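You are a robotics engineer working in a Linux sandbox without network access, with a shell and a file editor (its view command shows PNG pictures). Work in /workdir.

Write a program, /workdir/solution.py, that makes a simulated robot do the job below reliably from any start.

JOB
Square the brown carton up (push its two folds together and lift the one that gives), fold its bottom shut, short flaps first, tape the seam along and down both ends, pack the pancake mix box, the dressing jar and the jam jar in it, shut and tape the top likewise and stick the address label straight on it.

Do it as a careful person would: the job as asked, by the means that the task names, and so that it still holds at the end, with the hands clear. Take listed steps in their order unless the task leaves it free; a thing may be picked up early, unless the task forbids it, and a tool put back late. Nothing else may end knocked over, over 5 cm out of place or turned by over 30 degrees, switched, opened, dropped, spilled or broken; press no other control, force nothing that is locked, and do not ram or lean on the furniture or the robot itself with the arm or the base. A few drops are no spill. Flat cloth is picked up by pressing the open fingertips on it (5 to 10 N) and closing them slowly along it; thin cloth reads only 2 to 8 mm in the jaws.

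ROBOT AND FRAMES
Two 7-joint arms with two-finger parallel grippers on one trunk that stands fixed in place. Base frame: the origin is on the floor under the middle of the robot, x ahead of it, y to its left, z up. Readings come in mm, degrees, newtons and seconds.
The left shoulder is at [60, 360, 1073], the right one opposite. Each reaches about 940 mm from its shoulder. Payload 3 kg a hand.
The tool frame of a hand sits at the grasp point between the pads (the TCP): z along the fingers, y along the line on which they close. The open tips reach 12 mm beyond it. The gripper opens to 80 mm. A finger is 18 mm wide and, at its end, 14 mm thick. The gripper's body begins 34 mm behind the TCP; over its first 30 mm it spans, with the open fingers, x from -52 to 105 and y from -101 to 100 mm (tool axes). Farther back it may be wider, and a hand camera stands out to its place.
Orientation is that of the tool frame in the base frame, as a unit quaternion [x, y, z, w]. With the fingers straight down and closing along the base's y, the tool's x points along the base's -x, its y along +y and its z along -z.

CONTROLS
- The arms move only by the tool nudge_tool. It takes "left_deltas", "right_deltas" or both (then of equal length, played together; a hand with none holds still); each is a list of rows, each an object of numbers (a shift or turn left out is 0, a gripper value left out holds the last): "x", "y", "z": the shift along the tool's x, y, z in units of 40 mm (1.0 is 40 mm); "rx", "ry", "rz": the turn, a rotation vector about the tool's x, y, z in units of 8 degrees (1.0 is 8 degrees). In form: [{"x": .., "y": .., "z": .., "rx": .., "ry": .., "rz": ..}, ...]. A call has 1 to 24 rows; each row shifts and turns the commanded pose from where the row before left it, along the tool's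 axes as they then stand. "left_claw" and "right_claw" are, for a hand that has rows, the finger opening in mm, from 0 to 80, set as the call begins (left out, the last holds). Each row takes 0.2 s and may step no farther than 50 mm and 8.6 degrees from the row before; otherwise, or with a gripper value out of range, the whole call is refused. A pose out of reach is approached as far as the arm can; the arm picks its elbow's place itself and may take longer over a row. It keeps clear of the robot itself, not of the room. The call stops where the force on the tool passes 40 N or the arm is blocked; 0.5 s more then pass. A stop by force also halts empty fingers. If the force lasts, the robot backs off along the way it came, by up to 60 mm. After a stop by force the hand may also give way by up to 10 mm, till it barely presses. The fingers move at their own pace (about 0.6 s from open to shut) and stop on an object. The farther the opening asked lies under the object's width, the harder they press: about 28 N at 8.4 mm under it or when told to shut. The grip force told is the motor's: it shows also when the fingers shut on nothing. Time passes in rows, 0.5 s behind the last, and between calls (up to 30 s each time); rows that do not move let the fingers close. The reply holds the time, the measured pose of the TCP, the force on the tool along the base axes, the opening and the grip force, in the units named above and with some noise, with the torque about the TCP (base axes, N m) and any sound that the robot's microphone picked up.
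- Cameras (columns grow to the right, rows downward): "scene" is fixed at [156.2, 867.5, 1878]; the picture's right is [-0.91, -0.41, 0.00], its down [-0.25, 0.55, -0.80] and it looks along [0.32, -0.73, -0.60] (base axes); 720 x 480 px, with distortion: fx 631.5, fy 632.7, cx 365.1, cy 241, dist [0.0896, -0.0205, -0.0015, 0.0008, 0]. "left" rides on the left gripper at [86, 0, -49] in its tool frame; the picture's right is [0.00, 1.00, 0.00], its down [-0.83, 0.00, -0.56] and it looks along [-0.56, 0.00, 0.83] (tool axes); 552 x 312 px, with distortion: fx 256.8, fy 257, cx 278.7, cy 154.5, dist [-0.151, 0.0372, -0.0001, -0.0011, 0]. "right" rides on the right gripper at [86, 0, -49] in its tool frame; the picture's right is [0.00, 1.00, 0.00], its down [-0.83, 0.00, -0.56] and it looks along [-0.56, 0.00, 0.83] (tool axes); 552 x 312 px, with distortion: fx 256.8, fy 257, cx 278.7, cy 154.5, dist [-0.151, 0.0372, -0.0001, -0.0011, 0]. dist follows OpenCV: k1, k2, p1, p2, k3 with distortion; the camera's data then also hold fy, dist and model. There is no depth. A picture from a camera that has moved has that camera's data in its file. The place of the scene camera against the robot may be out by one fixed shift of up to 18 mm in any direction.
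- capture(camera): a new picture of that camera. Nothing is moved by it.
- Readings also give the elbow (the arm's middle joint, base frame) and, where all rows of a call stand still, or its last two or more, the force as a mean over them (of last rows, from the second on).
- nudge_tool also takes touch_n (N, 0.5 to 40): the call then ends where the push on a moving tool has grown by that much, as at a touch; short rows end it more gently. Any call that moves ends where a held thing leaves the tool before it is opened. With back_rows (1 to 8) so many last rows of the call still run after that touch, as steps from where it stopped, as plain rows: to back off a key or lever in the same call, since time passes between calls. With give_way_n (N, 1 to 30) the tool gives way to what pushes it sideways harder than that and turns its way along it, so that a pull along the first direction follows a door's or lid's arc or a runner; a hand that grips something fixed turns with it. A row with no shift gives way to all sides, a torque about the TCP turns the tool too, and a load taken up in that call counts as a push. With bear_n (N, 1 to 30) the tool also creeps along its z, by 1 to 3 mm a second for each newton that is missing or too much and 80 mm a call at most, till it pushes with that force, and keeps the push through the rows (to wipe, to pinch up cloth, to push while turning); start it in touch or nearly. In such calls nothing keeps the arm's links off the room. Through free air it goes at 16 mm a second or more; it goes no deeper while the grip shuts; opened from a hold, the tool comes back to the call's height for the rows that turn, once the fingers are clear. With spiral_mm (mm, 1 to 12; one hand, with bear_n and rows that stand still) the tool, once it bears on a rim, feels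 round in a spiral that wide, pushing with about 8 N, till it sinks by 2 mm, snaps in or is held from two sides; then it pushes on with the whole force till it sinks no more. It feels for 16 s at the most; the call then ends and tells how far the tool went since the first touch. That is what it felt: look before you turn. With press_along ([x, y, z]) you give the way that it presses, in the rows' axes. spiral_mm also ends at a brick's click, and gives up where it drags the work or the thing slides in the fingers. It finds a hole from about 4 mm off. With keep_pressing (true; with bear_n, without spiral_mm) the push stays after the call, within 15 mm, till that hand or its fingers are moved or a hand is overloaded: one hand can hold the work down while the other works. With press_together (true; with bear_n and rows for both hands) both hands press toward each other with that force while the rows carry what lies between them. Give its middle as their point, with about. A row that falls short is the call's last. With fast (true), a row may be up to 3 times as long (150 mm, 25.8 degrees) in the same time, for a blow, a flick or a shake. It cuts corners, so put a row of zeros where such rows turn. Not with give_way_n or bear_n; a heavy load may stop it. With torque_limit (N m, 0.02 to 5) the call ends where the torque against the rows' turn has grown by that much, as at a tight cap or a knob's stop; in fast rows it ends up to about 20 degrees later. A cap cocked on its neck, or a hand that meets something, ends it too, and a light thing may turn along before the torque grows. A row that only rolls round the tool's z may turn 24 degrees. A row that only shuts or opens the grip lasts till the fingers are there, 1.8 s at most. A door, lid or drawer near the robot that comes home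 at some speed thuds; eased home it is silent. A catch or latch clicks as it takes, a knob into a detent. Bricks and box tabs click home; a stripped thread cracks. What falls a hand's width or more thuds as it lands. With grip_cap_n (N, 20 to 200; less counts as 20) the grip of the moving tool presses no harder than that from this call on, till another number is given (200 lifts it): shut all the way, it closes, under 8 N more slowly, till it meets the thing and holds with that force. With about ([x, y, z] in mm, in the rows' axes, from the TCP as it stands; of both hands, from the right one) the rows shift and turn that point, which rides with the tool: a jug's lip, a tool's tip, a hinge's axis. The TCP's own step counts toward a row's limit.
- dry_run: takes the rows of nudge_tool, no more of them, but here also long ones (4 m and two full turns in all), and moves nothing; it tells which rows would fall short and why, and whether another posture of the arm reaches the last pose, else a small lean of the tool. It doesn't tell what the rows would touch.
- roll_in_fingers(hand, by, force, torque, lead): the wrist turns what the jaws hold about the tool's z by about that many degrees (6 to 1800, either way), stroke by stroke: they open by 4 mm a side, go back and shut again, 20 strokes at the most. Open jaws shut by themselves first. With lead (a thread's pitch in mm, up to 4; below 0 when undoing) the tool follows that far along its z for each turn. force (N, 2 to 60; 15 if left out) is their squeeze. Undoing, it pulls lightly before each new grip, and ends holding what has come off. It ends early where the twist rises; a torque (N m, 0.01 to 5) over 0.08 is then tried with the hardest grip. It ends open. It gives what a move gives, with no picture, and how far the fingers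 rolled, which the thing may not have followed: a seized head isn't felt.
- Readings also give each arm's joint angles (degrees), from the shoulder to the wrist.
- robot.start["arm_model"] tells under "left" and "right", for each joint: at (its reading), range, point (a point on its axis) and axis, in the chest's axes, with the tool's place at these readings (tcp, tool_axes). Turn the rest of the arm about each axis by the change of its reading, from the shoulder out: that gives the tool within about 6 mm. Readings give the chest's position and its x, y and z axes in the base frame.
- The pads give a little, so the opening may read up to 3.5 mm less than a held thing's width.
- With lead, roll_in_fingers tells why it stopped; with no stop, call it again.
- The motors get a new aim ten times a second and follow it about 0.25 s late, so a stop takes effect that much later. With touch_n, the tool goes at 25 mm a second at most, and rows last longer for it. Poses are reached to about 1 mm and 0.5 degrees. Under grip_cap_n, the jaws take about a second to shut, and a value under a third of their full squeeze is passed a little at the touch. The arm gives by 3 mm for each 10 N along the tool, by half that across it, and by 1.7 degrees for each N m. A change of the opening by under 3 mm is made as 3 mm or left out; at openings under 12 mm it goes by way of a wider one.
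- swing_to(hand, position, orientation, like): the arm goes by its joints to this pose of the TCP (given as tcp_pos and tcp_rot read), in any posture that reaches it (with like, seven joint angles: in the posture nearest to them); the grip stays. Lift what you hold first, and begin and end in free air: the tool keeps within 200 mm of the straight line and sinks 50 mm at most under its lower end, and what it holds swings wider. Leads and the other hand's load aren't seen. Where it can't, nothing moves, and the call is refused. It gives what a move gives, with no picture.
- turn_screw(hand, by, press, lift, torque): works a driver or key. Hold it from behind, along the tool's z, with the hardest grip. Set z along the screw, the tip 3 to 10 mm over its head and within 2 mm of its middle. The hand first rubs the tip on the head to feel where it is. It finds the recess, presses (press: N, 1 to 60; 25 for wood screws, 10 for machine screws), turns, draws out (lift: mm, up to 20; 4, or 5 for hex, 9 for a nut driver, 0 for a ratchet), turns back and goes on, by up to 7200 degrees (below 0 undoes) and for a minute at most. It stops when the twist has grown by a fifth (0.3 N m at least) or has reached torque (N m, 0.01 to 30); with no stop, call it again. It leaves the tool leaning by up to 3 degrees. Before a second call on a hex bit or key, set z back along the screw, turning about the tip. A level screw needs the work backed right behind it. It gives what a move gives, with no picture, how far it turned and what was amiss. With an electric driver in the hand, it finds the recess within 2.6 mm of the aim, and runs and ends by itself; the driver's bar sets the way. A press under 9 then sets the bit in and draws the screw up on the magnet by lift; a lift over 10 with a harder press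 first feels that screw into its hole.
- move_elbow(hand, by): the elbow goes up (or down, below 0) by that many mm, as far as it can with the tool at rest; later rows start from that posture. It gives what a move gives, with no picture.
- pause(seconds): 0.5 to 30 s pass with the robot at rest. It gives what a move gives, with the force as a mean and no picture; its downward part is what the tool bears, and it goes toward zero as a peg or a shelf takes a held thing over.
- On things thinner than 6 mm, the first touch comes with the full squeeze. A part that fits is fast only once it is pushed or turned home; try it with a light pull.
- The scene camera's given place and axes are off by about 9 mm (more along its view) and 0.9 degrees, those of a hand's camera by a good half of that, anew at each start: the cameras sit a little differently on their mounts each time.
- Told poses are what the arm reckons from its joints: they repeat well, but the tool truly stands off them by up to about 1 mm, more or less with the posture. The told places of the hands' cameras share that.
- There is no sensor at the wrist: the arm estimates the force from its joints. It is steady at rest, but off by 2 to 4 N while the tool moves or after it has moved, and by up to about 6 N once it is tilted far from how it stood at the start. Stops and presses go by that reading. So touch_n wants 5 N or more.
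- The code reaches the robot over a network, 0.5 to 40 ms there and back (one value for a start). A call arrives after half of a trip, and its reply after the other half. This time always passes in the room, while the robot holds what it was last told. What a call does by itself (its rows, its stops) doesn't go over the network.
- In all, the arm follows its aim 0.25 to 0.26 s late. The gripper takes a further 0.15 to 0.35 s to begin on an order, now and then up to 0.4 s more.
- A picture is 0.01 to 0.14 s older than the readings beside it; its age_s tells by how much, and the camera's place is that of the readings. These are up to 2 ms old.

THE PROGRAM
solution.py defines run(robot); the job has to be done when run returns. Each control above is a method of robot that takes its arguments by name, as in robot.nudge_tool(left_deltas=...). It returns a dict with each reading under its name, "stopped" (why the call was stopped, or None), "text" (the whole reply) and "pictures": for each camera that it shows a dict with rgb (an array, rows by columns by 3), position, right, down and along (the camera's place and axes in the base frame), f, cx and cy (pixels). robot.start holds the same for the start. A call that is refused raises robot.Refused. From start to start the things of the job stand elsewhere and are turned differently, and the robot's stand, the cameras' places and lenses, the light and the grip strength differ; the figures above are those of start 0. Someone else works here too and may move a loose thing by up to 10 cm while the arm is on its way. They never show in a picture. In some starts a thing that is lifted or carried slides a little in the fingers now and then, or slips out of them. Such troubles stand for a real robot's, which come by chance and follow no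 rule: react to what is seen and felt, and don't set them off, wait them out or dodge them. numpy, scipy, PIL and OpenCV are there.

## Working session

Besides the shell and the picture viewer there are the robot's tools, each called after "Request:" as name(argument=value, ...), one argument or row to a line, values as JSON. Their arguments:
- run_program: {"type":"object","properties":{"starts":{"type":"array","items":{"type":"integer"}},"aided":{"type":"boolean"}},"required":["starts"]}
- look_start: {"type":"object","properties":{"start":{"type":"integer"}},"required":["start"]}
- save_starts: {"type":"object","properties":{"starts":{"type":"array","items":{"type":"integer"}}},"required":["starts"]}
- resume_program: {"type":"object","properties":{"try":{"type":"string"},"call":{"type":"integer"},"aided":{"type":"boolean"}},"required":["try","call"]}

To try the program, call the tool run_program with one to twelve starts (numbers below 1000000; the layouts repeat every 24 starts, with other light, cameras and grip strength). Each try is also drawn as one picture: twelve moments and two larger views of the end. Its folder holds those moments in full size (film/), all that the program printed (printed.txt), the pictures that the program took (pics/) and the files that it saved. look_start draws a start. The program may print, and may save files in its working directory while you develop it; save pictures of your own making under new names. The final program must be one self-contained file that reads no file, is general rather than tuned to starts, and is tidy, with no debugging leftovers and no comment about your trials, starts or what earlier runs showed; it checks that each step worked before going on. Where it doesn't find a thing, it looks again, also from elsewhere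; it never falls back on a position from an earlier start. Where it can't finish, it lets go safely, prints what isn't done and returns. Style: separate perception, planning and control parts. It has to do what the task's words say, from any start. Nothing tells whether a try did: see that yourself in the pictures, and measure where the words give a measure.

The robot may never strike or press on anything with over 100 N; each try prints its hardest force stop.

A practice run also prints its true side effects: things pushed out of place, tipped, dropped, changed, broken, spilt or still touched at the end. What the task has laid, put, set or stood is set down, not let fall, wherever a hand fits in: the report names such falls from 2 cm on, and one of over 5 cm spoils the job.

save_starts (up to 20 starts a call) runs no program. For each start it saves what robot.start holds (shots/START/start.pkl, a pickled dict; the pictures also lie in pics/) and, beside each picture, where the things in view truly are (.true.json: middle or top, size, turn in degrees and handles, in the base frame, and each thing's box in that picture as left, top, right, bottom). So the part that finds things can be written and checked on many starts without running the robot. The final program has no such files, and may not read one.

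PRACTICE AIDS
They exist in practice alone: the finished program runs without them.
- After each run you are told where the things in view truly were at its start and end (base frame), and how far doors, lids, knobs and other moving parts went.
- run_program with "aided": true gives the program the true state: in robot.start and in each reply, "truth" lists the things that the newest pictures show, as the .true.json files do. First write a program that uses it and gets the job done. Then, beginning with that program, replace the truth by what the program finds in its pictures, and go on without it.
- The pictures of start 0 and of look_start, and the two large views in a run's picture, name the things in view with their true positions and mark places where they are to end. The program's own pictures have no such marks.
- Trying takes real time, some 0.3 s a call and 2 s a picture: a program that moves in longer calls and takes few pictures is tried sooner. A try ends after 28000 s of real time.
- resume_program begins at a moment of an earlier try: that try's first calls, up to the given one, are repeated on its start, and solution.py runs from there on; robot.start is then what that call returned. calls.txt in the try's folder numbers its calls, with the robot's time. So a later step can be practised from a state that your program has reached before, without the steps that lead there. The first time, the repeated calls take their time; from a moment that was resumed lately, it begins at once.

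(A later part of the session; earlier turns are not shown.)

```bash
cd /workdir && cat src/25_eyes.py src/50_body.py
```

```text
# =============================================================================================
# Perception: the things
# =============================================================================================

def jar_look(colour):
    return Outline.circle(62.8 * Z, 24.2, colour), JAR_HEIGHT * Z, colour, 0


def gun_outline():
    """The ring of the roll, the top of the handle and the end of the roller."""
    hub = vec(36.6, 10.7, 54.1)
    core = Outline.circle(hub, 38.1, ORANGE)
    handle = Outline.lines([(-34, -7.5, 43.5), (-151.4, -7.5, 43.5), (-151.4, -26.8, 43.5), (-34, -26.8, 43.5)], RED, 7)
    return Outline.join([Outline(core.points, core.along, -core.inward, core.colours), Outline.circle(hub, 53.6, ORANGE), handle,
                         Outline.circle(vec(141.6, -50.9, 54.2), 12, DARK, 10)])


LABEL_OUTLINE = Outline.rectangle((-58, 58), (-38.2, 38.2), 0.8, WHITE)
LABEL_MIDDLE = LABEL_END + X * LABEL_LENGTH / 2
LOOKS = {               # each thing's outline, a point on it with its colour, and how far it may be turned on the table
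    PANCAKE: (Outline.rectangle((-52.8, 52.8), (-27, 27), 40.7, YELLOW), PANCAKE_SIZE[2] * Z, YELLOW, 90),
    DRESSING: jar_look(GREEN),
    JAM: jar_look(RED),
    GUN: (gun_outline(), GUN_HUB, RED, 180),
    FEEDER: (LABEL_OUTLINE.placed(Pose(LABEL_MIDDLE)), LABEL_MIDDLE, WHITE, 75),
    LABEL: (LABEL_OUTLINE, 0 * Z, WHITE, 90),
    LEAFLET: (Outline.lines([(-5, 210, 190), (-69.6, 210, 5), (-69.6, -210, 5), (-5, -210, 190)], CREAM, 20, vec(-0.94, 0, 0.33)),
              vec(-30, 0, 90), ANY, 20),
    TABLE: (Outline.rectangle((-TABLE_DEPTH / 2, TABLE_DEPTH / 2), (-TABLE_WIDTH / 2, TABLE_WIDTH / 2), 0, GREY, 45), 0 * Z, ANY, 0),
}


RESTING_FLAPS = ((0, 0, 0, 0), (0, 55, 0, 55), (0, 88, 52, 88), (45, 88, 52, 88), (-68, 0, -68, 0))
FLAP_FACE = np.array([(x, face * CARD / 2, z) for x in range(-60, 61, 20) for z in (12, 29, 46, 63) for face in (-1, 1)])


@functools.lru_cache()
def plate_outline(wall, flap):
    """Both faces of a wall, or of a flap without its hinge."""
    half, height = (WIDTH / 2, SHORT_HINGE) if wall % 2 else (LENGTH / 2, LONG_HINGE)
    corners = ([(2 - half, 0), (2 - half, FLAP), (half - 2, FLAP), (half - 2, 0)] if flap
               else [(-half, -height), (-half, height), (half, height), (half, -height), (-half, -height)])
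    return Outline.join([Outline.lines([(x, face * CARD / 2, z) for x, z in corners], BROWN, 12, Y) for face in (-1, 1)])


def carton_outline(carton):
    """The walls and the upper flaps, and the lower ones too while it lies."""
    ends = (1,) if carton.stands() else (1, -1)
    return Outline.join([plate_outline(k, False).placed(carton.wall(k)) for k in range(4)]
                        + [plate_outline(k, True).placed(carton.flap(k, end=end)) for k in range(4) for end in ends])


def variants(carton):
    """Other ways in which the carton's creases may have come to rest."""
    if carton.lies() and carton.skew > 10:
        return [carton.sheared(skew) for skew in range(2, 135, 11)]
    return [carton.changed(upper=upper) for upper in RESTING_FLAPS if carton.stands() and carton.upper != SHUT]


def grid(reach_x, reach_y, step):
    return np.array([(x, y, 0) for x in np.arange(-(reach_x // step), reach_x // step + 1) * step
                     for y in np.arange(-(reach_y // step), reach_y // step + 1) * step], float)


class Eyes:
    """Keeps the room up to date from the pictures of the hands' cameras."""

    def __init__(self, room):
        self.room = room
        self.mounts = dict.fromkeys(HANDS, Pose((0, 0, 0)))

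    def view(self, picture):
        table = self.room.places.get(TABLE, BEFORE_ROBOT)
        return View(picture, self.mounts[picture['hand']], table.outer(grid(TABLE_DEPTH / 2 - 10, TABLE_WIDTH / 2 - 10, 12)))

    def outline(self, name, thing):
        return carton_outline(thing) if name == CARTON else LOOKS[name][0].placed(thing)

    def shown(self, name, thing, view):
        """Which points of a thing's outline a view should show.  The red and green edges are round and show only as contours."""
        outline = self.outline(name, thing)
        solids = self.room.solids(name, TABLE) + (thing.solids() if name == CARTON else [])
        contour = (outline.inward * (outline.points - view.camera.p)).sum(axis=1) < 15
        return view.shows(outline.points, solids) & (contour | ~np.isin(outline.colours, (RED, GREEN)))

    def spots(self, name, views, colour, height, step):
        """The points over the table, and not on other things, at which some view shows a thing's colour."""
        points = self.room.places[TABLE].outer(grid(TABLE_DEPTH / 2, TABLE_WIDTH / 2, step)) * (1, 1, 0) + height * Z
        points = points[np.max([view.share(colour, view.project(points)) for view in views], axis=0) > 0.5]
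        return points[clearance(points[:, None] - 20 * Z, self.room.solids(name, TABLE, CARTON)) > 0]

    def seek(self, name, views, guess, reach=2000, step=8):
        """Looks for a thing within reach of a guessed place.  Returns its place, or None."""
        outline, anchor, colour, freedom = LOOKS[name]
        about = guess.outer(anchor)
        shifts = grid(reach, reach, step) if colour == ANY else self.spots(name, views, colour, about[2], step) - about
        shifts = shifts[np.linalg.norm(shifts, axis=1) <= reach]
        if not len(shifts):
            return None
        turns = span(-freedom, freedom, math.degrees(1.4 * step / np.linalg.norm(outline.points - anchor, axis=1).max())) if freedom else [0]
        place = shifted(guess, search([(view, outline.placed(guess), 1) for view in views], about, shifts, turns, step), about)
        shown, cameras = [self.shown(name, place, view) for view in views], [view.camera for view in views]
        change, agreeing = adjust(lambda change: (outline.placed(shifted(place, change)), cameras), (9, 9, 5 if freedom else 0.01), views, shown)
        self.report(name, shifted(place, change), views, shown, agreeing)
        return shifted(place, change) if agreeing.sum() >= max(9, (0.25 if len(views) > 1 else 0.45) * np.sum(shown)) else None

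    def report(self, *_):
        pass

    @staticmethod
    def seek_table(views, step=12):
        """The place at which the table would cover most of the grey that the views show, and least else; or None."""
        choices, points = [], grid(600, 816, step).reshape(1 + 1200 // step, -1, 3)
        for yaw in span(-60, 60, 3):
            frame = Pose.upright(BEFORE_ROBOT.p, yaw)
            pixels = [view.project(frame.outer(points)) for view in views]
            grey, seen = (sum(view.share(colour, uv) for view, uv in zip(views, pixels)) for colour in (GREY, ANY))
            covered = cv2.blur((grey - 0.3 * seen) / np.maximum(seen, 1), (TABLE_WIDTH // step, TABLE_DEPTH // step))
            choices.append((covered.max(), frame @ Pose(points.reshape(-1, 3)[covered.argmax()])))
        share, place = max(choices, key=lambda choice: choice[0])
        return place if share > 0.05 else None

    def survey(self, pictures):
        """Finds what it can of the table and the things on it.  Returns whether that is all of them."""
        room, table = self.room, self.seek_table([self.view(picture) for picture in pictures])
        if table is None:
            return False
        room.places.clear()
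        room.places[TABLE] = table
        views = [self.view(picture) for picture in pictures]
        for name in (LEAFLET, FEEDER, GUN, *GOODS):
            place = (self.seek(name, views, table @ Pose((TABLE_DEPTH / 2 - 70, TABLE_WIDTH / 4, 0)), 130, 16) if name == LEAFLET
                     else self.seek(name, views, table))
            if place:
                room.places[name] = place
        room.carton, share = self.seek_flat(views, Carton.lying(table, 2), 60)
        return len(room.places) == len(SHAPES) and share > 0.25

    def seek_flat(self, views, guess, freedom):
        """Looks for the flat carton all over the table."""
        about = guess.floor().at(0, -WIDTH / 2, 2 * CARD)
        shifts = self.spots(CARTON, views, BROWN, about[2], 20) - about
        if not len(shifts):
            return guess, 0
        rim = Outline.rectangle((-ON_FLAPS, ON_FLAPS), (-LENGTH / 2 - WIDTH, LENGTH / 2), 2 * CARD, BROWN, 25).placed(guess.floor())
        change = search([(view, rim, 1) for view in views], about, shifts, span(-freedom, freedom, 6), 20)
        return self.fit_carton(guess.changed(pose=shifted(guess.pose, change, about)), views)

    def calibrate(self, pictures):
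        """Finds how the right camera truly sits on its mount, so that all things agree in all pictures."""
        views, room = [self.view(picture) for picture in pictures], self.room
        things, mount = {**room.places, CARTON: room.carton}, self.mounts['right']

        def changed(changes):
            moved = {name: thing.changed(pose=shifted(thing.pose, change)) if name == CARTON else shifted(thing, change)
                     for (name, thing), change in zip(things.items(), changes[6:].reshape(-1, 3))}
            return moved, mount @ Pose(changes[:3], from_rotvec(np.radians(changes[3:6])))

        def model(changes):
            moved, mount = changed(changes)
            return Outline.join([self.outline(*item) for item in moved.items()]), [view.told @ mount for view in views]
        shown = [np.concatenate([self.shown(name, thing, view) for name, thing in things.items()]) for view in views]
        spreads = [5] * 3 + [0.6] * 3 + [value for name in things for value in (9, 9, 0.01 if name in (DRESSING, JAM) else 3)]
        changes, agreeing = adjust(model, spreads, views, shown, (12, 10, 8, 6, 4, 3, 2, 2))
        moved, self.mounts['right'] = changed(changes)
        self.report('all', model(changes)[0], views, shown, agreeing)
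        room.carton = moved.pop(CARTON)
        room.places.update(moved)

    def locate(self, name, picture, reach=170):
        place = self.seek(name, [self.view(picture)], self.room.places[name], reach, 6)
        if place:
            self.room.places[name] = place
        return place is not None

    def glance(self, view):
        """Notes where things have gone that a view should show and does not."""
        for name, place in self.room.places.items():
            shown = self.shown(name, place, view)
            if name != TABLE and shown.mean() > 0.4 and not self.room.carton.holds(place):
                outline = self.outline(name, place).part(shown)
                if view.evidence(*vars(outline).values(), 6).mean() < 0.35:
                    found = self.seek(name, [view], place, 130)
                    if found and found.distance_to(place) > 12:
                        self.room.places[name] = found

    def fit_carton(self, carton, views):
        """The carton near a guess that suits the views best, and the share of its edges that they bear out."""
        flaps, skew = carton.stands() and carton.upper != SHUT, carton.skew > 10 and SHUT not in (carton.upper, carton.lower)
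        cameras = [view.camera for view in views]

        def changed(changes):
            moved = carton.changed(pose=shifted(carton.pose, changes), upper=carton.upper + changes[3:7] * flaps)
            return moved.sheared(carton.skew + changes[7] * skew)
        shown = [self.shown(CARTON, carton, view) for view in views]
        changes, agreeing = adjust(lambda changes: (carton_outline(changed(changes)), cameras), (9, 9, 4, 6, 6, 6, 6, 5), views, shown)
        self.report(CARTON, changed(changes), views, shown, agreeing)
        return changed(changes), agreeing.sum() / max(40, np.sum(shown))

    def suits(self, carton, views):
        """How well the views bear out those edges of a carton that they should show."""
        outlines = [carton_outline(carton).part(self.shown(CARTON, carton, view)) for view in views]
        return sum((view.evidence(*vars(outline).values(), 2) - 0.25) @ view.weights(outline.points) for view, outline in zip(views, outlines))

    def seek_carton(self, carton, views, reach, step):
        outlines = [carton_outline(carton).part(self.shown(CARTON, carton, view)) for view in views]
        sights = [(view, outline, view.weights(outline.points)) for view, outline in zip(views, outlines)]
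        change = search(sights, carton.pose.p, grid(reach, reach, step), span(-reach / 5, reach / 5, step / 2.5), step)
        return carton.changed(pose=shifted(carton.pose, change))

    def seek_flaps(self, carton, views):
        """The carton with the angles of the flaps that suit the views best."""
        walls, angles = ((LEFT, RIGHT), range(0, 61, 4)) if carton.upper == SHUT else ((LEFT, RIGHT, FAR, NEAR), range(-81, 91, 3))
        for wall in walls if carton.stands() else ():
            def score(guess):
                face = guess.flap(wall).outer(FLAP_FACE)
                return (self.suits(guess, views) - sum(view.unevenness(face[view.shows(face, guess.solids())]) for view in views) / 2
                        - abs(guess.upper[wall] - self.room.carton.upper[wall]) / 15)
            carton = max((carton.with_flap(wall, angle) for angle in (carton.upper[wall], *angles)), key=score)
        return carton

    def seek_among(self, guesses, views):
        """The carton that the best of some guesses leads to, and the share of its edges that the views bear out."""
        guess = max((self.seek_carton(guess, views, 110, 10) for guess in guesses), key=lambda guess: self.suits(guess, views))
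        return self.fit_carton(self.seek_carton(self.seek_flaps(guess, views), views, 10, 5), views)

    def inspect(self, pictures, others=()):
        """Finds the carton near where it is expected.  One picture is enough only if it shows it just as expected."""
        carton, views = self.room.carton, [self.view(picture) for picture in pictures]
        found, share = self.seek_flat(views, carton, 30) if carton.skew < 10 else self.seek_among([carton], views)
        if len(views) == 1:
            if share < 0.62 or found.pose.distance_to(carton.pose) > 15 or np.abs(np.subtract(found.upper, carton.upper)).max() > 15:
                return False
        elif share < 0.62 and (others or variants(carton)):
            fits = (found, share), self.seek_among([*others, *variants(carton)], views)
            found, share = max(fits, key=lambda fit: self.suits(fit[0], views))
        if share < 0.44:
            return False
        self.room.carton = found
        self.glance(views[-1])
        return True

# =============================================================================================
# Control: moving the arms
# =============================================================================================

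class Body:
    """The robot's readings and its plain moves."""

    def __init__(self, robot):
        self.robot = robot
        self.reading = dict(robot.start)
        self.aim = {hand: self.pose(hand) for hand in HANDS}
        self.sounds = []

    def ask(self, control, **arguments):
        try:
            reply = getattr(self.robot, control)(**arguments)
        except self.robot.Refused as refusal:
            raise Trouble('the robot refused: %s' % refusal) from refusal
        self.reading.update(reply)
        self.sounds += [word for word in ('rip', 'snap', 'thud') for line in reply['text'].split('\n')
                        if line.startswith('heard') for _ in range(line.count(word))]
        return reply

    def pose(self, hand):
        *axis, w = self.reading[hand + '_tcp_rot']
        size = np.linalg.norm(axis) + 1e-12
        return Pose(self.reading[hand + '_tcp_pos'], from_rotvec(np.array(axis) / size * 2 * math.atan2(size, w)))

    def force(self, hand):
        return np.array(self.reading[hand + '_contact_force'], float)

    def joints(self, hand):
        return np.array([self.reading[hand + '_joint angles']], float)

    def opening(self, hand):
        return self.reading[hand + '_width']

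    @staticmethod
    def rows(start, path):
        rows = []
        for before, after in zip([start] + path, path):
            change = before.inverse() @ after
            values = np.concatenate([change.p / 40, np.degrees(to_rotvec(change.R)) / 8])
            rows.append(dict(zip(('x', 'y', 'z', 'rx', 'ry', 'rz'), values.tolist())))
        return rows

    def move(self, paths, step=45, swivel=8, claws=None, slack=15, **options):
        """Takes the hands through equally long lists of poses.  Returns whether a touch ended the move."""
        hands = list(paths)
        filled = dict(zip(hands, subdivide([[self.aim[hand]] + list(paths[hand]) for hand in hands], step, swivel)))
        openings = {hand + '_claw': float(width) for hand, width in (claws or {}).items()}
        for first in range(0, len(filled[hands[0]]), 24):
            parts = {hand: filled[hand][first:first + 24] for hand in hands}
            deltas = {hand + '_deltas': self.rows(self.aim[hand], parts[hand]) for hand in hands}
            reply = self.ask('nudge_tool', **deltas, **openings, **options)
            short = [hand for hand in hands if self.pose(hand).distance_to(parts[hand][-1]) > slack
                     or self.pose(hand).angle_to(parts[hand][-1]) > 8]
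            for hand in hands:
                self.aim[hand] = self.pose(hand) if reply['stopped'] or hand in short else parts[hand][-1]
            if reply['stopped'] and 'touch_n' in options:
                return True
            if reply['stopped'] or short:
                raise Trouble(reply['stopped'] or 'the %s hand fell short' % short[0])
        return False

    def go(self, hand, *path, claw=None, **options):
        return self.move({hand: path}, claws=None if claw is None else {hand: claw}, **options)

    def grip(self, hand, width):
        self.ask('nudge_tool', **{hand + '_deltas': [{}], hand + '_claw': float(width)})
        return self.opening(hand)

    def picture(self, hand):
        return self.ask('capture', camera=hand)['pictures'][hand]

    def rest(self, seconds=0.5):
        self.ask('pause', seconds=seconds)

    def swing(self, hand, pose, posture):
        """Takes an arm to a posture.  Returns whether the robot would."""
        spin = to_rotvec(pose.R)
        angle = np.linalg.norm(spin) + 1e-12
        quaternion = (spin / angle * math.sin(angle / 2)).tolist() + [math.cos(angle / 2)]
        try:
            reply = self.ask('swing_to', hand=hand, position=pose.p.tolist(), orientation=quaternion, like=posture.tolist())
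        except Trouble:
            return False
        self.aim[hand] = self.pose(hand)
        if reply['stopped']:
            raise Trouble(reply['stopped'])
        return True

    def falls_short(self, hand, path):
        """Whether the robot itself expects this hand to fall short somewhere on a path."""
        rows = self.rows(self.aim[hand], list(path)[:24])
        try:
            return 'fall short' in self.robot.dry_run(**{hand + '_deltas': rows})['text']
        except self.robot.Refused:
            return False


class Mover:
    """Brings a hand through free air to where a path begins, in a posture that can follow the path."""

    def __init__(self, body, room):
        self.body, self.room = body, room
        chest = Pose(body.reading['chest position'], np.array(body.reading['chest axes'], float).T)
        self.arms = {hand: Arm(body.reading['arm_model'][hand], chest) for hand in HANDS}
        self.loads = {hand: NO_LOAD for hand in HANDS}

    def other_arm(self, hand, spare=0):
        """The other arm's balls; the robot keeps a little farther off the thick links."""
        middles, radii = self.arms[OTHER[hand]].balls(self.body.joints(OTHER[hand]), self.carried(OTHER[hand]))
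        return middles, radii + spare + 6 * (radii > 45)

    def reach(self, hand, path, handled=(), claw=None, step=45, beside=None, later=()):
        """Goes to path[0], if need be by way of the parking place.

        The rest of the path may touch the things in handled.  It has to pass the other arm, or the balls beside.
        The poses in later come after it, once the other arm has moved."""
        if claw is not None and abs(claw - self.body.opening(hand)) > 3:
            self.body.grip(hand, claw)
        solids, beside = self.room.solids(*handled), beside or self.other_arm(hand, 0 if len(path) > 1 else 20)

        def rate(q):
            rating = self.arms[hand].rate(q, path, solids, self.carried(hand), beside)
            return np.minimum(rating, self.arms[hand].rate(q, [*path, *later], solids, self.carried(hand))) if later else rating
        if not self.travel(hand, path[0], rate, step):
            possible = rate(self.arms[hand].postures(path[0])).max(initial=0) > 0
            if not (possible and self.park(hand, step) and self.travel(hand, path[0], rate, step)):
                raise Trouble('the %s hand finds no way there' % hand)

    def park(self, hand, step=45):
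        """Takes a hand out of the way, with its arm in a plain posture."""
        def rate(q):
            return 40 - np.abs(q[:, [2, 4]]).max(axis=1) / 2
        return self.travel(hand, PARKS[hand], lambda q: np.maximum(rate(q), 1), step)

    def carried(self, hand):
        return np.vstack([self.loads[hand], finger_balls(self.body.opening(hand))])

    def travel(self, hand, goal, rate, step):
        """Takes the best route to a pose.  Returns whether there was one."""
        body = self.body
        routes = Routes(self.arms[hand], body.joints(hand), body.aim[hand], self.room.solids(), self.carried(hand), self.other_arm(hand))
        for before, posture, after in routes.toward(goal, rate):
            if posture is None and body.falls_short(hand, after):
                continue
            if posture is not None:
                body.go(hand, *before, step=step)
                if not body.swing(hand, after[0], posture):
                    continue
            body.go(hand, *after, step=step)
            return True
        return False

    def reach_both(self, paths, handled, claws):
        """Brings both hands to where their paths begin, in postures that leave room for each other."""
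        paths = {hand: paths[hand][:1] + filled for hand, filled in zip(paths, subdivide(list(paths.values()), *STRIDE))}
        left, right = self.arms['left'], self.arms['right']
        postures = left.postures(paths['left'][0])
        ratings = left.rate(postures, paths['left'], self.room.solids(*handled))
        if ratings.max(initial=0) <= 0:
            raise Trouble('the left hand cannot reach there')
        likely = postures[[np.argmax(ratings - np.abs(postures - self.body.joints('left')).max(axis=1) / 20)]]
        self.reach('right', paths['right'], handled, claws['right'], beside=left.sweep(likely, paths['left']))
        self.reach('left', paths['left'], handled, claws['left'], beside=right.sweep(self.body.joints('right'), paths['right']))
```

```bash
cd /workdir && cat src/40_plans.py; cat dev/harness.py
```

```text
# =============================================================================================
# Planning: the paths of the steps
# =============================================================================================

SIDES = {'left': 1, 'right': -1}
LONG_WALLS = {'left': LEFT, 'right': RIGHT}


def by_hand(pairs):
    return {hand: [pair[hand] for pair in pairs] for hand in pairs[0]}


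# ---- squaring the carton up

def fold_grip(floor, skew, left_push, right_push):
    """Fingertips in the notches of both folds.  The left hand leans out as the wall rises toward its camera."""
    lean = ramp(skew, (15, 30, 45, 60, 70, 90), (10, 12, 25, 38, 45, 63))
    left_height = max(CARD, 1.5 + 18 * sin(lean), 2 + 61 * sin(lean) - 56 * cos(lean))
    crease = floor.at(0, -LENGTH / 2, CARD)
    left = crease + floor.y * math.sqrt(LENGTH ** 2 - (left_height - CARD) ** 2) + Z * (left_height - CARD)
    right = crease + (Z * sin(skew) - floor.y * cos(skew)) * (WIDTH - right_push)
    return {'left': Pose.touching(left + unit(right - left) * left_push, leaning(-floor.y, lean), TIP_CAMERA_SIDE),
            'right': Pose.touching(right, leaning(floor.y, 10), TIP_CAMERA_SIDE)}


def fold_approach(floor, skew=2):
    apart = fold_grip(floor, skew, -7, -7)
    return {hand: [pose.raised(110), pose.raised(12), pose] for hand, pose in apart.items()}


def fold_lift(start, goal, first=2):
    """The folds are pushed together and the right one is lifted, while the carton is slid to its goal."""
    pairs = []
    for skew in span(first, 90, 4):
        push = ramp(skew, (6, 15, 30, 45, 70, 78), (8, 6, 4, 3, 3, 1))
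        pairs.append(fold_grip(start.toward(goal, ramp(skew, (max(20, first), 86), (0, 1))), skew, push, push))
    return by_hand(pairs + [fold_grip(goal, 90, 1, 4)])


def fold_release(floor):
    pose = fold_grip(floor, 90, 1, 4)['left']
    return [pose.moved(floor.y * 8 - Z * 3), pose.moved(floor.y * 22 - Z * 2), pose.moved(floor.y * 45 + Z * 60),
            pose.moved(floor.y * 60 + Z * 200)]


def fold_arc(floor, first, last):
    """The right fingertips alone carry their fold on, bearing on it so that the carton stays put."""
    return [fold_grip(floor, skew, 0, ramp(skew, (90, 115, 133), (4, 2.5, 1.5)) if last > first else -1)['right']
            for skew in span(first, last, 4)]


# ---- standing it up

def flap_pinch(carton, aside, camera):
    """A level hand on the edge of the uppermost flap of the lying tube."""
    flap = carton.flap(LEFT)
    pointing = turn(Z, -20) @ -flap.z
    return Pose(flap.at(0, 0, FLAP - 11) + carton.floor().y * aside, axes(pointing, camera * np.cross(Z, pointing)))


def standing_up(carton, place):
    """The carton's poses from lying to standing on its flaps at a place."""
    floor, poses = carton.floor(), []
    swivel = wrap(place.yaw - floor.yaw + 90, 180)
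    swivel += 180 if swivel < 0 else 0
    for share in np.linspace(0, 1, 13):
        tip = 90 * ramp(share, (0, 0.7), (0, 1))
        under = (WIDTH / 2 + CARD) * cos(tip) + ON_FLAPS * sin(tip)
        middle = floor.p + (place.p - floor.p) * share + Z * (under + 25)
        poses.append(Pose(middle, turn(Z, swivel * ramp(share, (0.1, 1), (0, 1))) @ turn(floor.y, tip) @ carton.pose.R))
    return poses + [poses[-1].raised(-19), poses[-1].raised(-26.5)]


def flap_slide(carton, goal, camera):
    """A hand comes down on the edge of the right flap of the standing carton, and slides the carton by it."""
    flap = carton.flap(RIGHT)
    pinch = Pose(flap.at(0, 0, FLAP - 10), axes(-flap.z, camera * flap.x))
    return [pinch.backed(50)] + riding(pinch, [carton.pose, carton.pose.raised(1), goal.raised(1)])


# ---- folding the flaps

def short_fold(carton, wall, angle, press):
    """The shut right fingertips ride on the free edge of a short flap."""
    inward = -carton.wall(wall).y
    edge = carton.flap(wall, min(angle, 90)).at(0, CARD / 2, FLAP) + carton.pose.y * 15 - inward * 2
    sunk = press + 59 * math.tan(math.radians(max(0, angle - 90)))
    return Pose.touching(edge - Z * sunk, leaning(carton.pose.y, 28), TIP_FAR_SIDE)


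def short_folding(carton, wall):
    first = carton.upper[wall]
    touch = short_fold(carton, wall, first, 0)
    fold = [short_fold(carton, wall, angle, ramp(angle, (0, 20, 45, 90), (6, 4.5, 2, 0.5)))
            for angle in span(first, 110, 5)]
    back = [short_fold(carton, wall, angle, -2) for angle in span(100, 40, 10)]
    return [touch.raised(35), touch.raised(4)], fold, back + [back[-1].raised(40)]


def short_hold(carton, angle):
    """The right fingertips on the free edges of both short flaps, and the opening with which they keep to the edges."""
    height = SHORT_HINGE + FLAP * cos(angle) + CARD / 2 * sin(angle) - 0.5
    return (Pose.touching(carton.pose.at(0, 15, height), leaning(carton.pose.y, 28), TIP_FAR_SIDE),
            ramp(angle, (55, 65, 75, 90), (80, 68, 60, 56)))


def long_fold(carton, hand, angle, press):
    """Shut fingertips ride on the free edge of a long flap; the left ones keep clear of the holding hand."""
    along, out, back, twist = (-85, 35, 35, 18) if hand == 'left' else (36, 30, 5, 0)
    box, wall = carton.pose, LONG_WALLS[hand]
    pointing = -Z - carton.wall(wall).y * math.tan(math.radians(out)) + box.x * math.tan(math.radians(back))
    edge = carton.flap(wall, angle).at(0, CARD / 2, FLAP) + box.x * along
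    return Pose.touching(edge - Z * press, axes(pointing, -box.x) @ turn(Z, twist), TIP_CAMERA_SIDE)


def long_folding(carton, hand, first, last):
    return [long_fold(carton, hand, angle, ramp(angle, (-30, 0, 20, 45, 90), (3, 4.5, 5.5, 2.5, 0)))
            for angle in span(first, last, 5)]


def seam_press(carton, depth=11):
    """The left fingertips astride the seam, at its near end."""
    lid = carton.lid()
    return Pose.touching(lid.at(-82, 0, -depth), leaning(-lid.x, -35), TIP_CAMERA_SIDE)


def side_press(carton, depth=13):
    """The left fingertips on the left flap, beside the gun's track."""
    lid = carton.lid()
    return Pose.touching(lid.at(20, 52, -depth), leaning(lid.y, -45), TIP_CAMERA_SIDE)


# ---- turning it over

SQUEEZE = 9              # mm by which each hand is sent into its wall


def tipped(carton, site):
    """The carton after a quarter turn: from bottom up on to its far end, and from there upright."""
    if carton.stands():
        return carton.changed(pose=site @ Pose((15, 0, LENGTH / 2 + CARD), turn(Y, 90) @ turn(Z, 90 - carton.skew)))
    return Carton(site.raised(ON_BOTTOM), lower=SHUT, skew=180 - carton.skew)


def pivot(carton, aside):
    """An upright frame between the long walls, aside from their middle along the tube."""
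    return Pose(carton.pose.at(0, 0, aside), axes(carton.pose.y, np.cross(carton.pose.y, Z)) @ turn(X, 90))


def wall_press(middle, side, angle, cone, press):
    """Fingertips on a long wall; the wrist points toward the robot at angle 0 and straight up at 90."""
    outward = side * middle.y
    wrist = outward * sin(cone) + (middle.z * sin(angle) - middle.x * cos(angle)) * cos(cone)
    return Pose.touching(middle.p + outward * (WIDTH / 2 + CARD - press), axes(-wrist, outward), TIP_FAR_SIDE)


def squeeze(middle, turned, press):
    """The left fingertips are a pivot; the open right ones turn the carton about it."""
    return {'left': wall_press(middle, 1, 75, 50, press), 'right': wall_press(middle, -1, 35 + turned, 45, press)}


def quarter_turn(carton, site):
    """Both hands' paths: down beside the carton, on to its walls, round with it, off the walls, and up."""
    aside = 0 if carton.stands() else 10
    start, goal = pivot(carton, -aside), pivot(tipped(carton, site), aside)
    below, beside = start.p[2] - site.p[2], goal.p[2] - site.p[2]
    turning = [squeeze(start.raised(12), 0, SQUEEZE)]
    for turned in span(0, 90, 7.5):
        height = site.p[2] + below * cos(turned) + beside * sin(turned) + 14
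        turning.append(squeeze(start.toward(goal, turned / 90).at_height(height), turned, SQUEEZE))
    return [by_hand(pairs) for pairs in (
        [squeeze(start.raised(130), 0, -25), squeeze(start, 0, -25), squeeze(start, 0, -6)],
        [squeeze(start, 0, SQUEEZE)],
        turning + [squeeze(goal.raised(5), 90, SQUEEZE), squeeze(goal.raised(-0.5), 90, SQUEEZE)],
        [squeeze(goal, 90, -15)],
        [squeeze(goal.raised(25), 90, -25), squeeze(goal.raised(190), 90, -60)])]


# ---- opening the top out for packing

def flap_push(flap, R, reach, face):
    """The fingertips' nearest edge on a flap's inner (-1) or outer (+1) face."""
    tip = min((TIP_CAMERA_SIDE, TIP_FAR_SIDE), key=lambda tip: face * (R @ tip) @ flap.y)
    return Pose.touching(flap.at(0, face * CARD / 2, reach), R, tip)


def long_spread(carton, angle):
    lean = ramp(-angle, (0, 40, 90), (22, 20, 8))
    return {hand: flap_push(carton.flap(wall, angle), leaning(carton.wall(wall).y, -lean), 63, -1)
            for hand, wall in LONG_WALLS.items()}


def long_gather(carton, angle, lean=35):
    """The fingers lift the spread long flaps by their edges, then push on their outer faces."""
    poses = {}
    for hand, wall in LONG_WALLS.items():
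        flap, R = carton.flap(wall, angle), leaning(carton.wall(wall).y, -lean)
        poses[hand] = (Pose.touching(flap.at(0, CARD / 2, FLAP), R, TIP_FAR_SIDE - 14 * Z) if angle < -lean
                       else Pose.touching(flap.at(0, CARD / 2, FLAP - 14), R, TIP_FAR_SIDE))
    return poses


# ---- taping

GUN_HOLD = Pose(GUN_GRIP, axes(-Z, -X))


def gun_pose(lid, along, height, pitch):
    """The gun with its roller's middle at this place over the seam, its handle raised by pitch."""
    forward, up = lid.x * cos(pitch) - Z * sin(pitch), lid.x * sin(pitch) + Z * cos(pitch)
    return Pose.touching(lid.at(along, 0, height), np.column_stack([forward, up, np.cross(forward, up)]), GUN_ROLLER)


def tape_track(extra=0, down=58):
    """Stretches of (along, height, pitch) of the roller: up the far end, along the seam, down the near end.

    The roller is sent into the card, and farthest at the far end, where the gun yields most in the fingers."""
    end, (far_gap, top_gap, near_gap) = LENGTH / 2 + CARD, ROLLER_RADIUS - vec(8.5, 3.5, 4.5) - extra
    far = [(end + far_gap, height, 95) for height in span(-down, 0, 10)]
    far += [(end + ramp(a, (0, 90), (far_gap, top_gap)) * cos(a), top_gap * sin(a), 95 - a * 20 / 90) for a in span(15, 90, 15)]
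    top = [(along, top_gap, ramp(along, (-end, end), (35, 75))) for along in span(end, -end, 12)]
    near = [(-end - near_gap * sin(a), top_gap * cos(a), 35 - a * 50 / 90) for a in span(10, 90, 10)]
    near += [(-end - near_gap, height, -15) for height in span(-8, -down, 10)]
    return far, top, near


def cutting_track(down=56):
    """The roller backs off the near end and the handle rises, till the blade faces the wall."""
    return [(-135, -down, pitch) for pitch in span(-15, 55, 7)]


# ---- labelling

LABEL_ASIDE = -36        # from the seam
LABEL_BALLS = np.array([(x, 0, z, radius) for x in (-20, 20) for z, radius in ((50, 22), (85, 36))], float)


def label_hold(frame, point, pitch, camera):
    """A hand that points along the frame's x and down by pitch, closing in the upright plane."""
    return Pose(point, axes(frame.x * cos(pitch) - Z * sin(pitch), camera * frame.y))


def label_peeling(feeder, camera):
    pinch = label_hold(feeder, feeder.outer(LABEL_END + (6, 0, 13)), 37, camera)
    lifts = ((0, 10), (8, 30), (25, 60), (45, 90), (50, 130))
    return [pinch.backed(45), pinch] + [pinch.moved(feeder.x * ahead + Z * up) for ahead, up in lifts]


def label_laying(lid, camera):
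    """The hanging label's far end is set on a long flap, and the hand comes down in an arc round it."""
    end = lid.at(LABEL_LENGTH / 2, LABEL_ASIDE, 0)
    arc = [label_hold(lid, end + 106 * (Z * sin(angle) - lid.x * cos(angle)), 45, camera) for angle in span(55, 12.5, 5)]
    return [arc[0].raised(50)] + arc


def label_dab(lid, along, depth):
    return Pose.touching(lid.at(along, LABEL_ASIDE, -depth), leaning(-lid.x, 0), 12 * Z)


# ---- taking things

def good_grasp(name, place, camera_side, lean):
    """The fingertips near the top of a good, which leaves the hand high above it."""
    height, aside = (PANCAKE_SIZE[2] - (5 if lean else 0), 0) if name == PANCAKE else (JAR_HEIGHT - 1, -lean / 5)
    return Pose(place.at(0, 0, height) + camera_side * aside, leaning(camera_side, lean))


def hub_press(gun, shoulder, camera, aside, depth):
    """The fingertips on the near half of the gun's roll, leaning as much as the reach asks for."""
    hub = gun.outer(GUN_HUB)
    outward = level(hub - shoulder)
    lean = ramp(np.linalg.norm(outward), (800, 880, 910), (12, 30, 42))
    return Pose.touching(hub - unit(outward) * 20 - Z * depth, leaning(turn(Z, aside) @ outward * camera, camera * lean),
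                         TIP_FAR_SIDE if camera > 0 else TIP_CAMERA_SIDE)


def flat_press(floor, depth):
    """The open fingertips on the middle of the flat carton."""
    return Pose.touching(floor.at(0, -WIDTH / 2, 12 - depth), leaning(-floor.x, 0), 12 * Z)


def riding(pose, places):
    """The poses of a hand that goes with a thing through these places; it has this pose at the first."""
    hold = places[0].inverse() @ pose
    return [place @ hold for place in places]


def load_balls(name, hold):
    """Small balls all over a thing that is held; hold is the tool's pose in the thing's frame."""
    points = hold.inner(np.vstack([solid.surface(55) for solid in SHAPES[name]]))
    return np.column_stack([points, np.full(len(points), 4.0)])


# ---- looking

CAMERA_PLACE, CAMERA_SLANT = vec(86, 0, -49), 34
SURVEY_VIEWS = ((-60, -280, -25), (-20, -20, 5), (-80, 240, 40),              # the target on the table, and the azimuth
                (60, -330, 0), (60, 330, 55), (-120, 0, 25), (0, -200, 30), (0, 200, 15))
CALIBRATING_VIEWS = ((170, 8, 340), (85, 24, 400), (0, 0, 280), (-80, 24, 340))              # azimuth, slant, distance
OTHER_VIEWS = ((0, 0, 0), (45, 10, 0), (-45, 10, 0), (-20, 5, 30), (20, 5, 0), (0, 15, 130), (-20, 25, 60), (-80, 0, 0), (80, 0, 0))


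def viewpoint(target, azimuth, slant, distance):
    """The hand's pose whose camera looks at a target along azimuth, slanting so far from straight down."""
    sight = heading(azimuth) * sin(slant) - Z * cos(slant)
    return Pose.touching(target - sight * distance, leaning(-heading(azimuth), CAMERA_SLANT - slant), CAMERA_PLACE)



import time, json, pickle, traceback
np.set_printoptions(precision=1, suppress=True, linewidth=200)
_print = print
def print(*a):
    with open('log.txt', 'a') as f: _print(*a, file=f)
    if a and str(a[0]) in ('FAIL', 'DONE'): _print(*a)
TRUE_NAMES = {GUN: 'red tape gun', LABEL: 'address label'}
pk = lambda P: P and (P.p, P.R)
def packed_room(room):
    c = room.carton
    return dict(places={k: pk(v) for k, v in room.places.items()}, centred=1, carton=c and dict(pose=pk(c.pose), upper=c.upper, lower=c.lower, skew=c.skew))
class Logger(Eyes):
    def attach(s, job):
        s.job, s.T, s.n, s.tally, s.calls = job, {}, 0, '', 0; b = job.body; ask = b.ask
        def asked(control, **k):
            rep = ask(control, **k); s.calls += 1
            if rep.get('pictures'): s.T = {t['name']: t for t in rep.get('truth', [])}
            if rep['stopped'] and 'touch_n' not in k: print('    stopped', str(rep['stopped'])[:90])
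            if 'short' in rep['text']: print('    SHORT', [l[:200] for l in rep['text'].split('\n') if 'short' in l], rep.get('left_joint angles'), rep.get('right_joint angles'))
            if 'thud' in rep['text']: print('    THUD t%.0f' % rep['clock'])
            return rep
        b.ask = asked
    def report(s, name, thing, views, shown, agreeing): s.tally += ' %s %d/%d' % (name[:4], agreeing.sum(), np.sum(shown))
    def keep(s, kind, name, views, prior):
        s.n += 1; j = s.job
        vs = [{**{k: v for k, v in view.items() if k != 'rgb'}, 'png': cv2.imencode('.png', view['rgb'])[1]} for view in views]
        pickle.dump(dict(kind=kind, name=name, views=vs, prior=prior, after=packed_room(s.room), truth=s.T, mount=pk(s.mounts['right']), home=pk(j.gun_home), holding=j.holding,
                         tool=pk(j.body.pose('right')), opening=j.body.opening('right'), clock=j.body.reading['clock']), open('look%03d.pkl' % s.n, 'wb'))
        out = '  %3d t%.0f' % (s.n, j.body.reading['clock']); return out
    def off(s, name):
        t, P = s.T.get(TRUE_NAMES.get(name, name)), s.room.places.get(name)
        if not t or not P: return ''
        return 'err(%.1f %.1f %.1f)%s' % (*(P.p[:2] - t['centre'][:2]), 0 if 'jar' in name else wrap(P.yaw - t['yaw'], 90), ' TILT %s' % t['tilt'] if t['tilt'] else '')
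    def carton_off(s):
        c = s.room.carton; F = [t for n, t in s.T.items() if n.endswith('flap') and 'pivot' in t]; W = [t for n, t in s.T.items() if n.endswith('wall')]
        if not F: return ''
        keys = [(k, e) for k in range(4) for e in (1, -1)]; H = np.array([c.flap(k, end=e).p for k, e in keys]); idx = [np.linalg.norm(H - t['pivot'], axis=1).argmin() for t in F]
        d = np.mean([H[i] - t['pivot'] for t, i in zip(F, idx)], axis=0); up = {keys[i][0]: t['now'] for t, i in zip(F, idx) if keys[i][1] > 0}
        return 'err%s true %s%s' % (d, ' '.join('%.0f' % up[k] if k in up else '-' for k in range(4)) if c.stands() else '', ' skew %.1f' % (180 - W[0]['now'] if 'back' in W[0]['name'] else W[0]['now']) if W else '')
    def survey(s, views):
        s.tally = ''; prior = packed_room(s.room); ok = Eyes.survey(s, views)
        print(s.keep('survey', None, views, prior) if not ok else ' ', 'survey', len(views), ok, s.tally); return ok
    def calibrate(s, views):
        s.tally = ''; prior = packed_room(s.room); Eyes.calibrate(s, views); m = s.mounts['right']
        print(s.keep('calibrate', None, views, prior), len(views), s.tally, 'mount', m.p, np.degrees(to_rotvec(m.R)), *['%s %s %.0f' % (n[:4], P.p[:2], P.yaw) for n, P in s.room.places.items()])
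    def moved(s, prior, but):
        return ' '.join('GLANCE %s %s' % (n, P.p[:2] - prior['places'][n][0][:2]) for n, P in s.room.places.items() if n != but and np.abs(P.p - prior['places'][n][0]).max() > 1)
    def locate(s, name, view, *a):
        s.tally = ''; prior = packed_room(s.room); ok = Eyes.locate(s, name, view, *a); P = s.room.places[name]; by = np.linalg.norm(P.p - prior['places'][name][0])
        print(s.keep('locate', name, [view], prior), view['hand'][0], '' if ok else 'MISS', s.tally, P.p[:2], round(P.yaw), s.off(name), 'BY %.0f' % by if by > 8 else '', s.moved(prior, name)); return ok
    def inspect(s, views, *a):
        s.tally = ''; prior = packed_room(s.room); ok = Eyes.inspect(s, views, *a); c = s.room.carton; P = c.floor() if c.lies() else c.pose if c.stands() else pivot(c, 0); by = np.linalg.norm(c.pose.p - prior['carton']['pose'][0])
        print(s.keep('inspect', None, views, prior), '' if ok else 'MISS', s.tally, P.p[:2], '%.1f' % P.yaw, np.round(c.upper).astype(int) if c.stands() else '', '%.1f' % c.skew, s.carton_off(), 'BY %.0f' % by if by > 8 else '', s.moved(prior, None)); return ok
def dev_job(robot, resume=None):
    job = Job(robot); job.eyes = Logger(job.room); job.eyes.attach(job); b = job.body
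    if resume:
        b.rest(); b.aim = {h: b.pose(h) for h in HANDS}; d = resume['after']; c = d['carton']
        job.room.places.update({n: Pose(*P) for n, P in d['places'].items()}); job.room.carton = Carton(Pose(*c['pose']), c['upper'], c['lower'], c['skew'])
        job.eyes.mounts['right'] = Pose(*resume['mount']); job.gun_home = resume['home'] and Pose(*resume['home']); job.holding = resume['holding']
    return job
def st(job, tag=''):
    b = job.body; print(tag, 't%.0f' % b.reading['clock'], *[f"{h[0].upper()} {b.pose(h).p} F{b.force(h)} w{b.opening(h)}" for h in HANDS])
def chk(job, tag=''):
    b = job.body; F = [b.force(h) for h in HANDS]; b.picture('scene'); print('   ', tag, job.eyes.carton_off(), *F)
def snap(job, tag):
    b = job.body; F = [b.force(h) for h in HANDS]; view = job.picture(); e = job.eyes; t = e.T.get('red tape gun' if 'right' in job.taken else 'address label')
    print(e.keep('snap', tag, [view], None), tag, *F, b.opening('right'), 'rips %d snaps %d' % (b.sounds.count('rip'), b.sounds.count('snap')), t and (b.pose('right').inner(t['centre']), t['tilt']))
def note(_, e):
    print('  TROUBLE', e, [(f.name, f.lineno) for f in traceback.extract_tb(e.__traceback__)[1:] if f.name not in ('go', 'move', 'expect')])
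def steps(job, first=0, last=99):
    for k, (task, step) in list(enumerate(job.steps()))[first:last + 1]:
        print('==', k, step.__name__, round(job.body.reading['clock']), 'call', job.eyes.calls)
        try: complaint = job.attempt(step)
        except Exception as e: complaint = traceback.format_exc()
        if complaint: print('FAIL', complaint); st(job); job.body.picture('scene'); return
    if last > 90: job.let_go(); print('DONE', round(job.body.reading['clock']))
```

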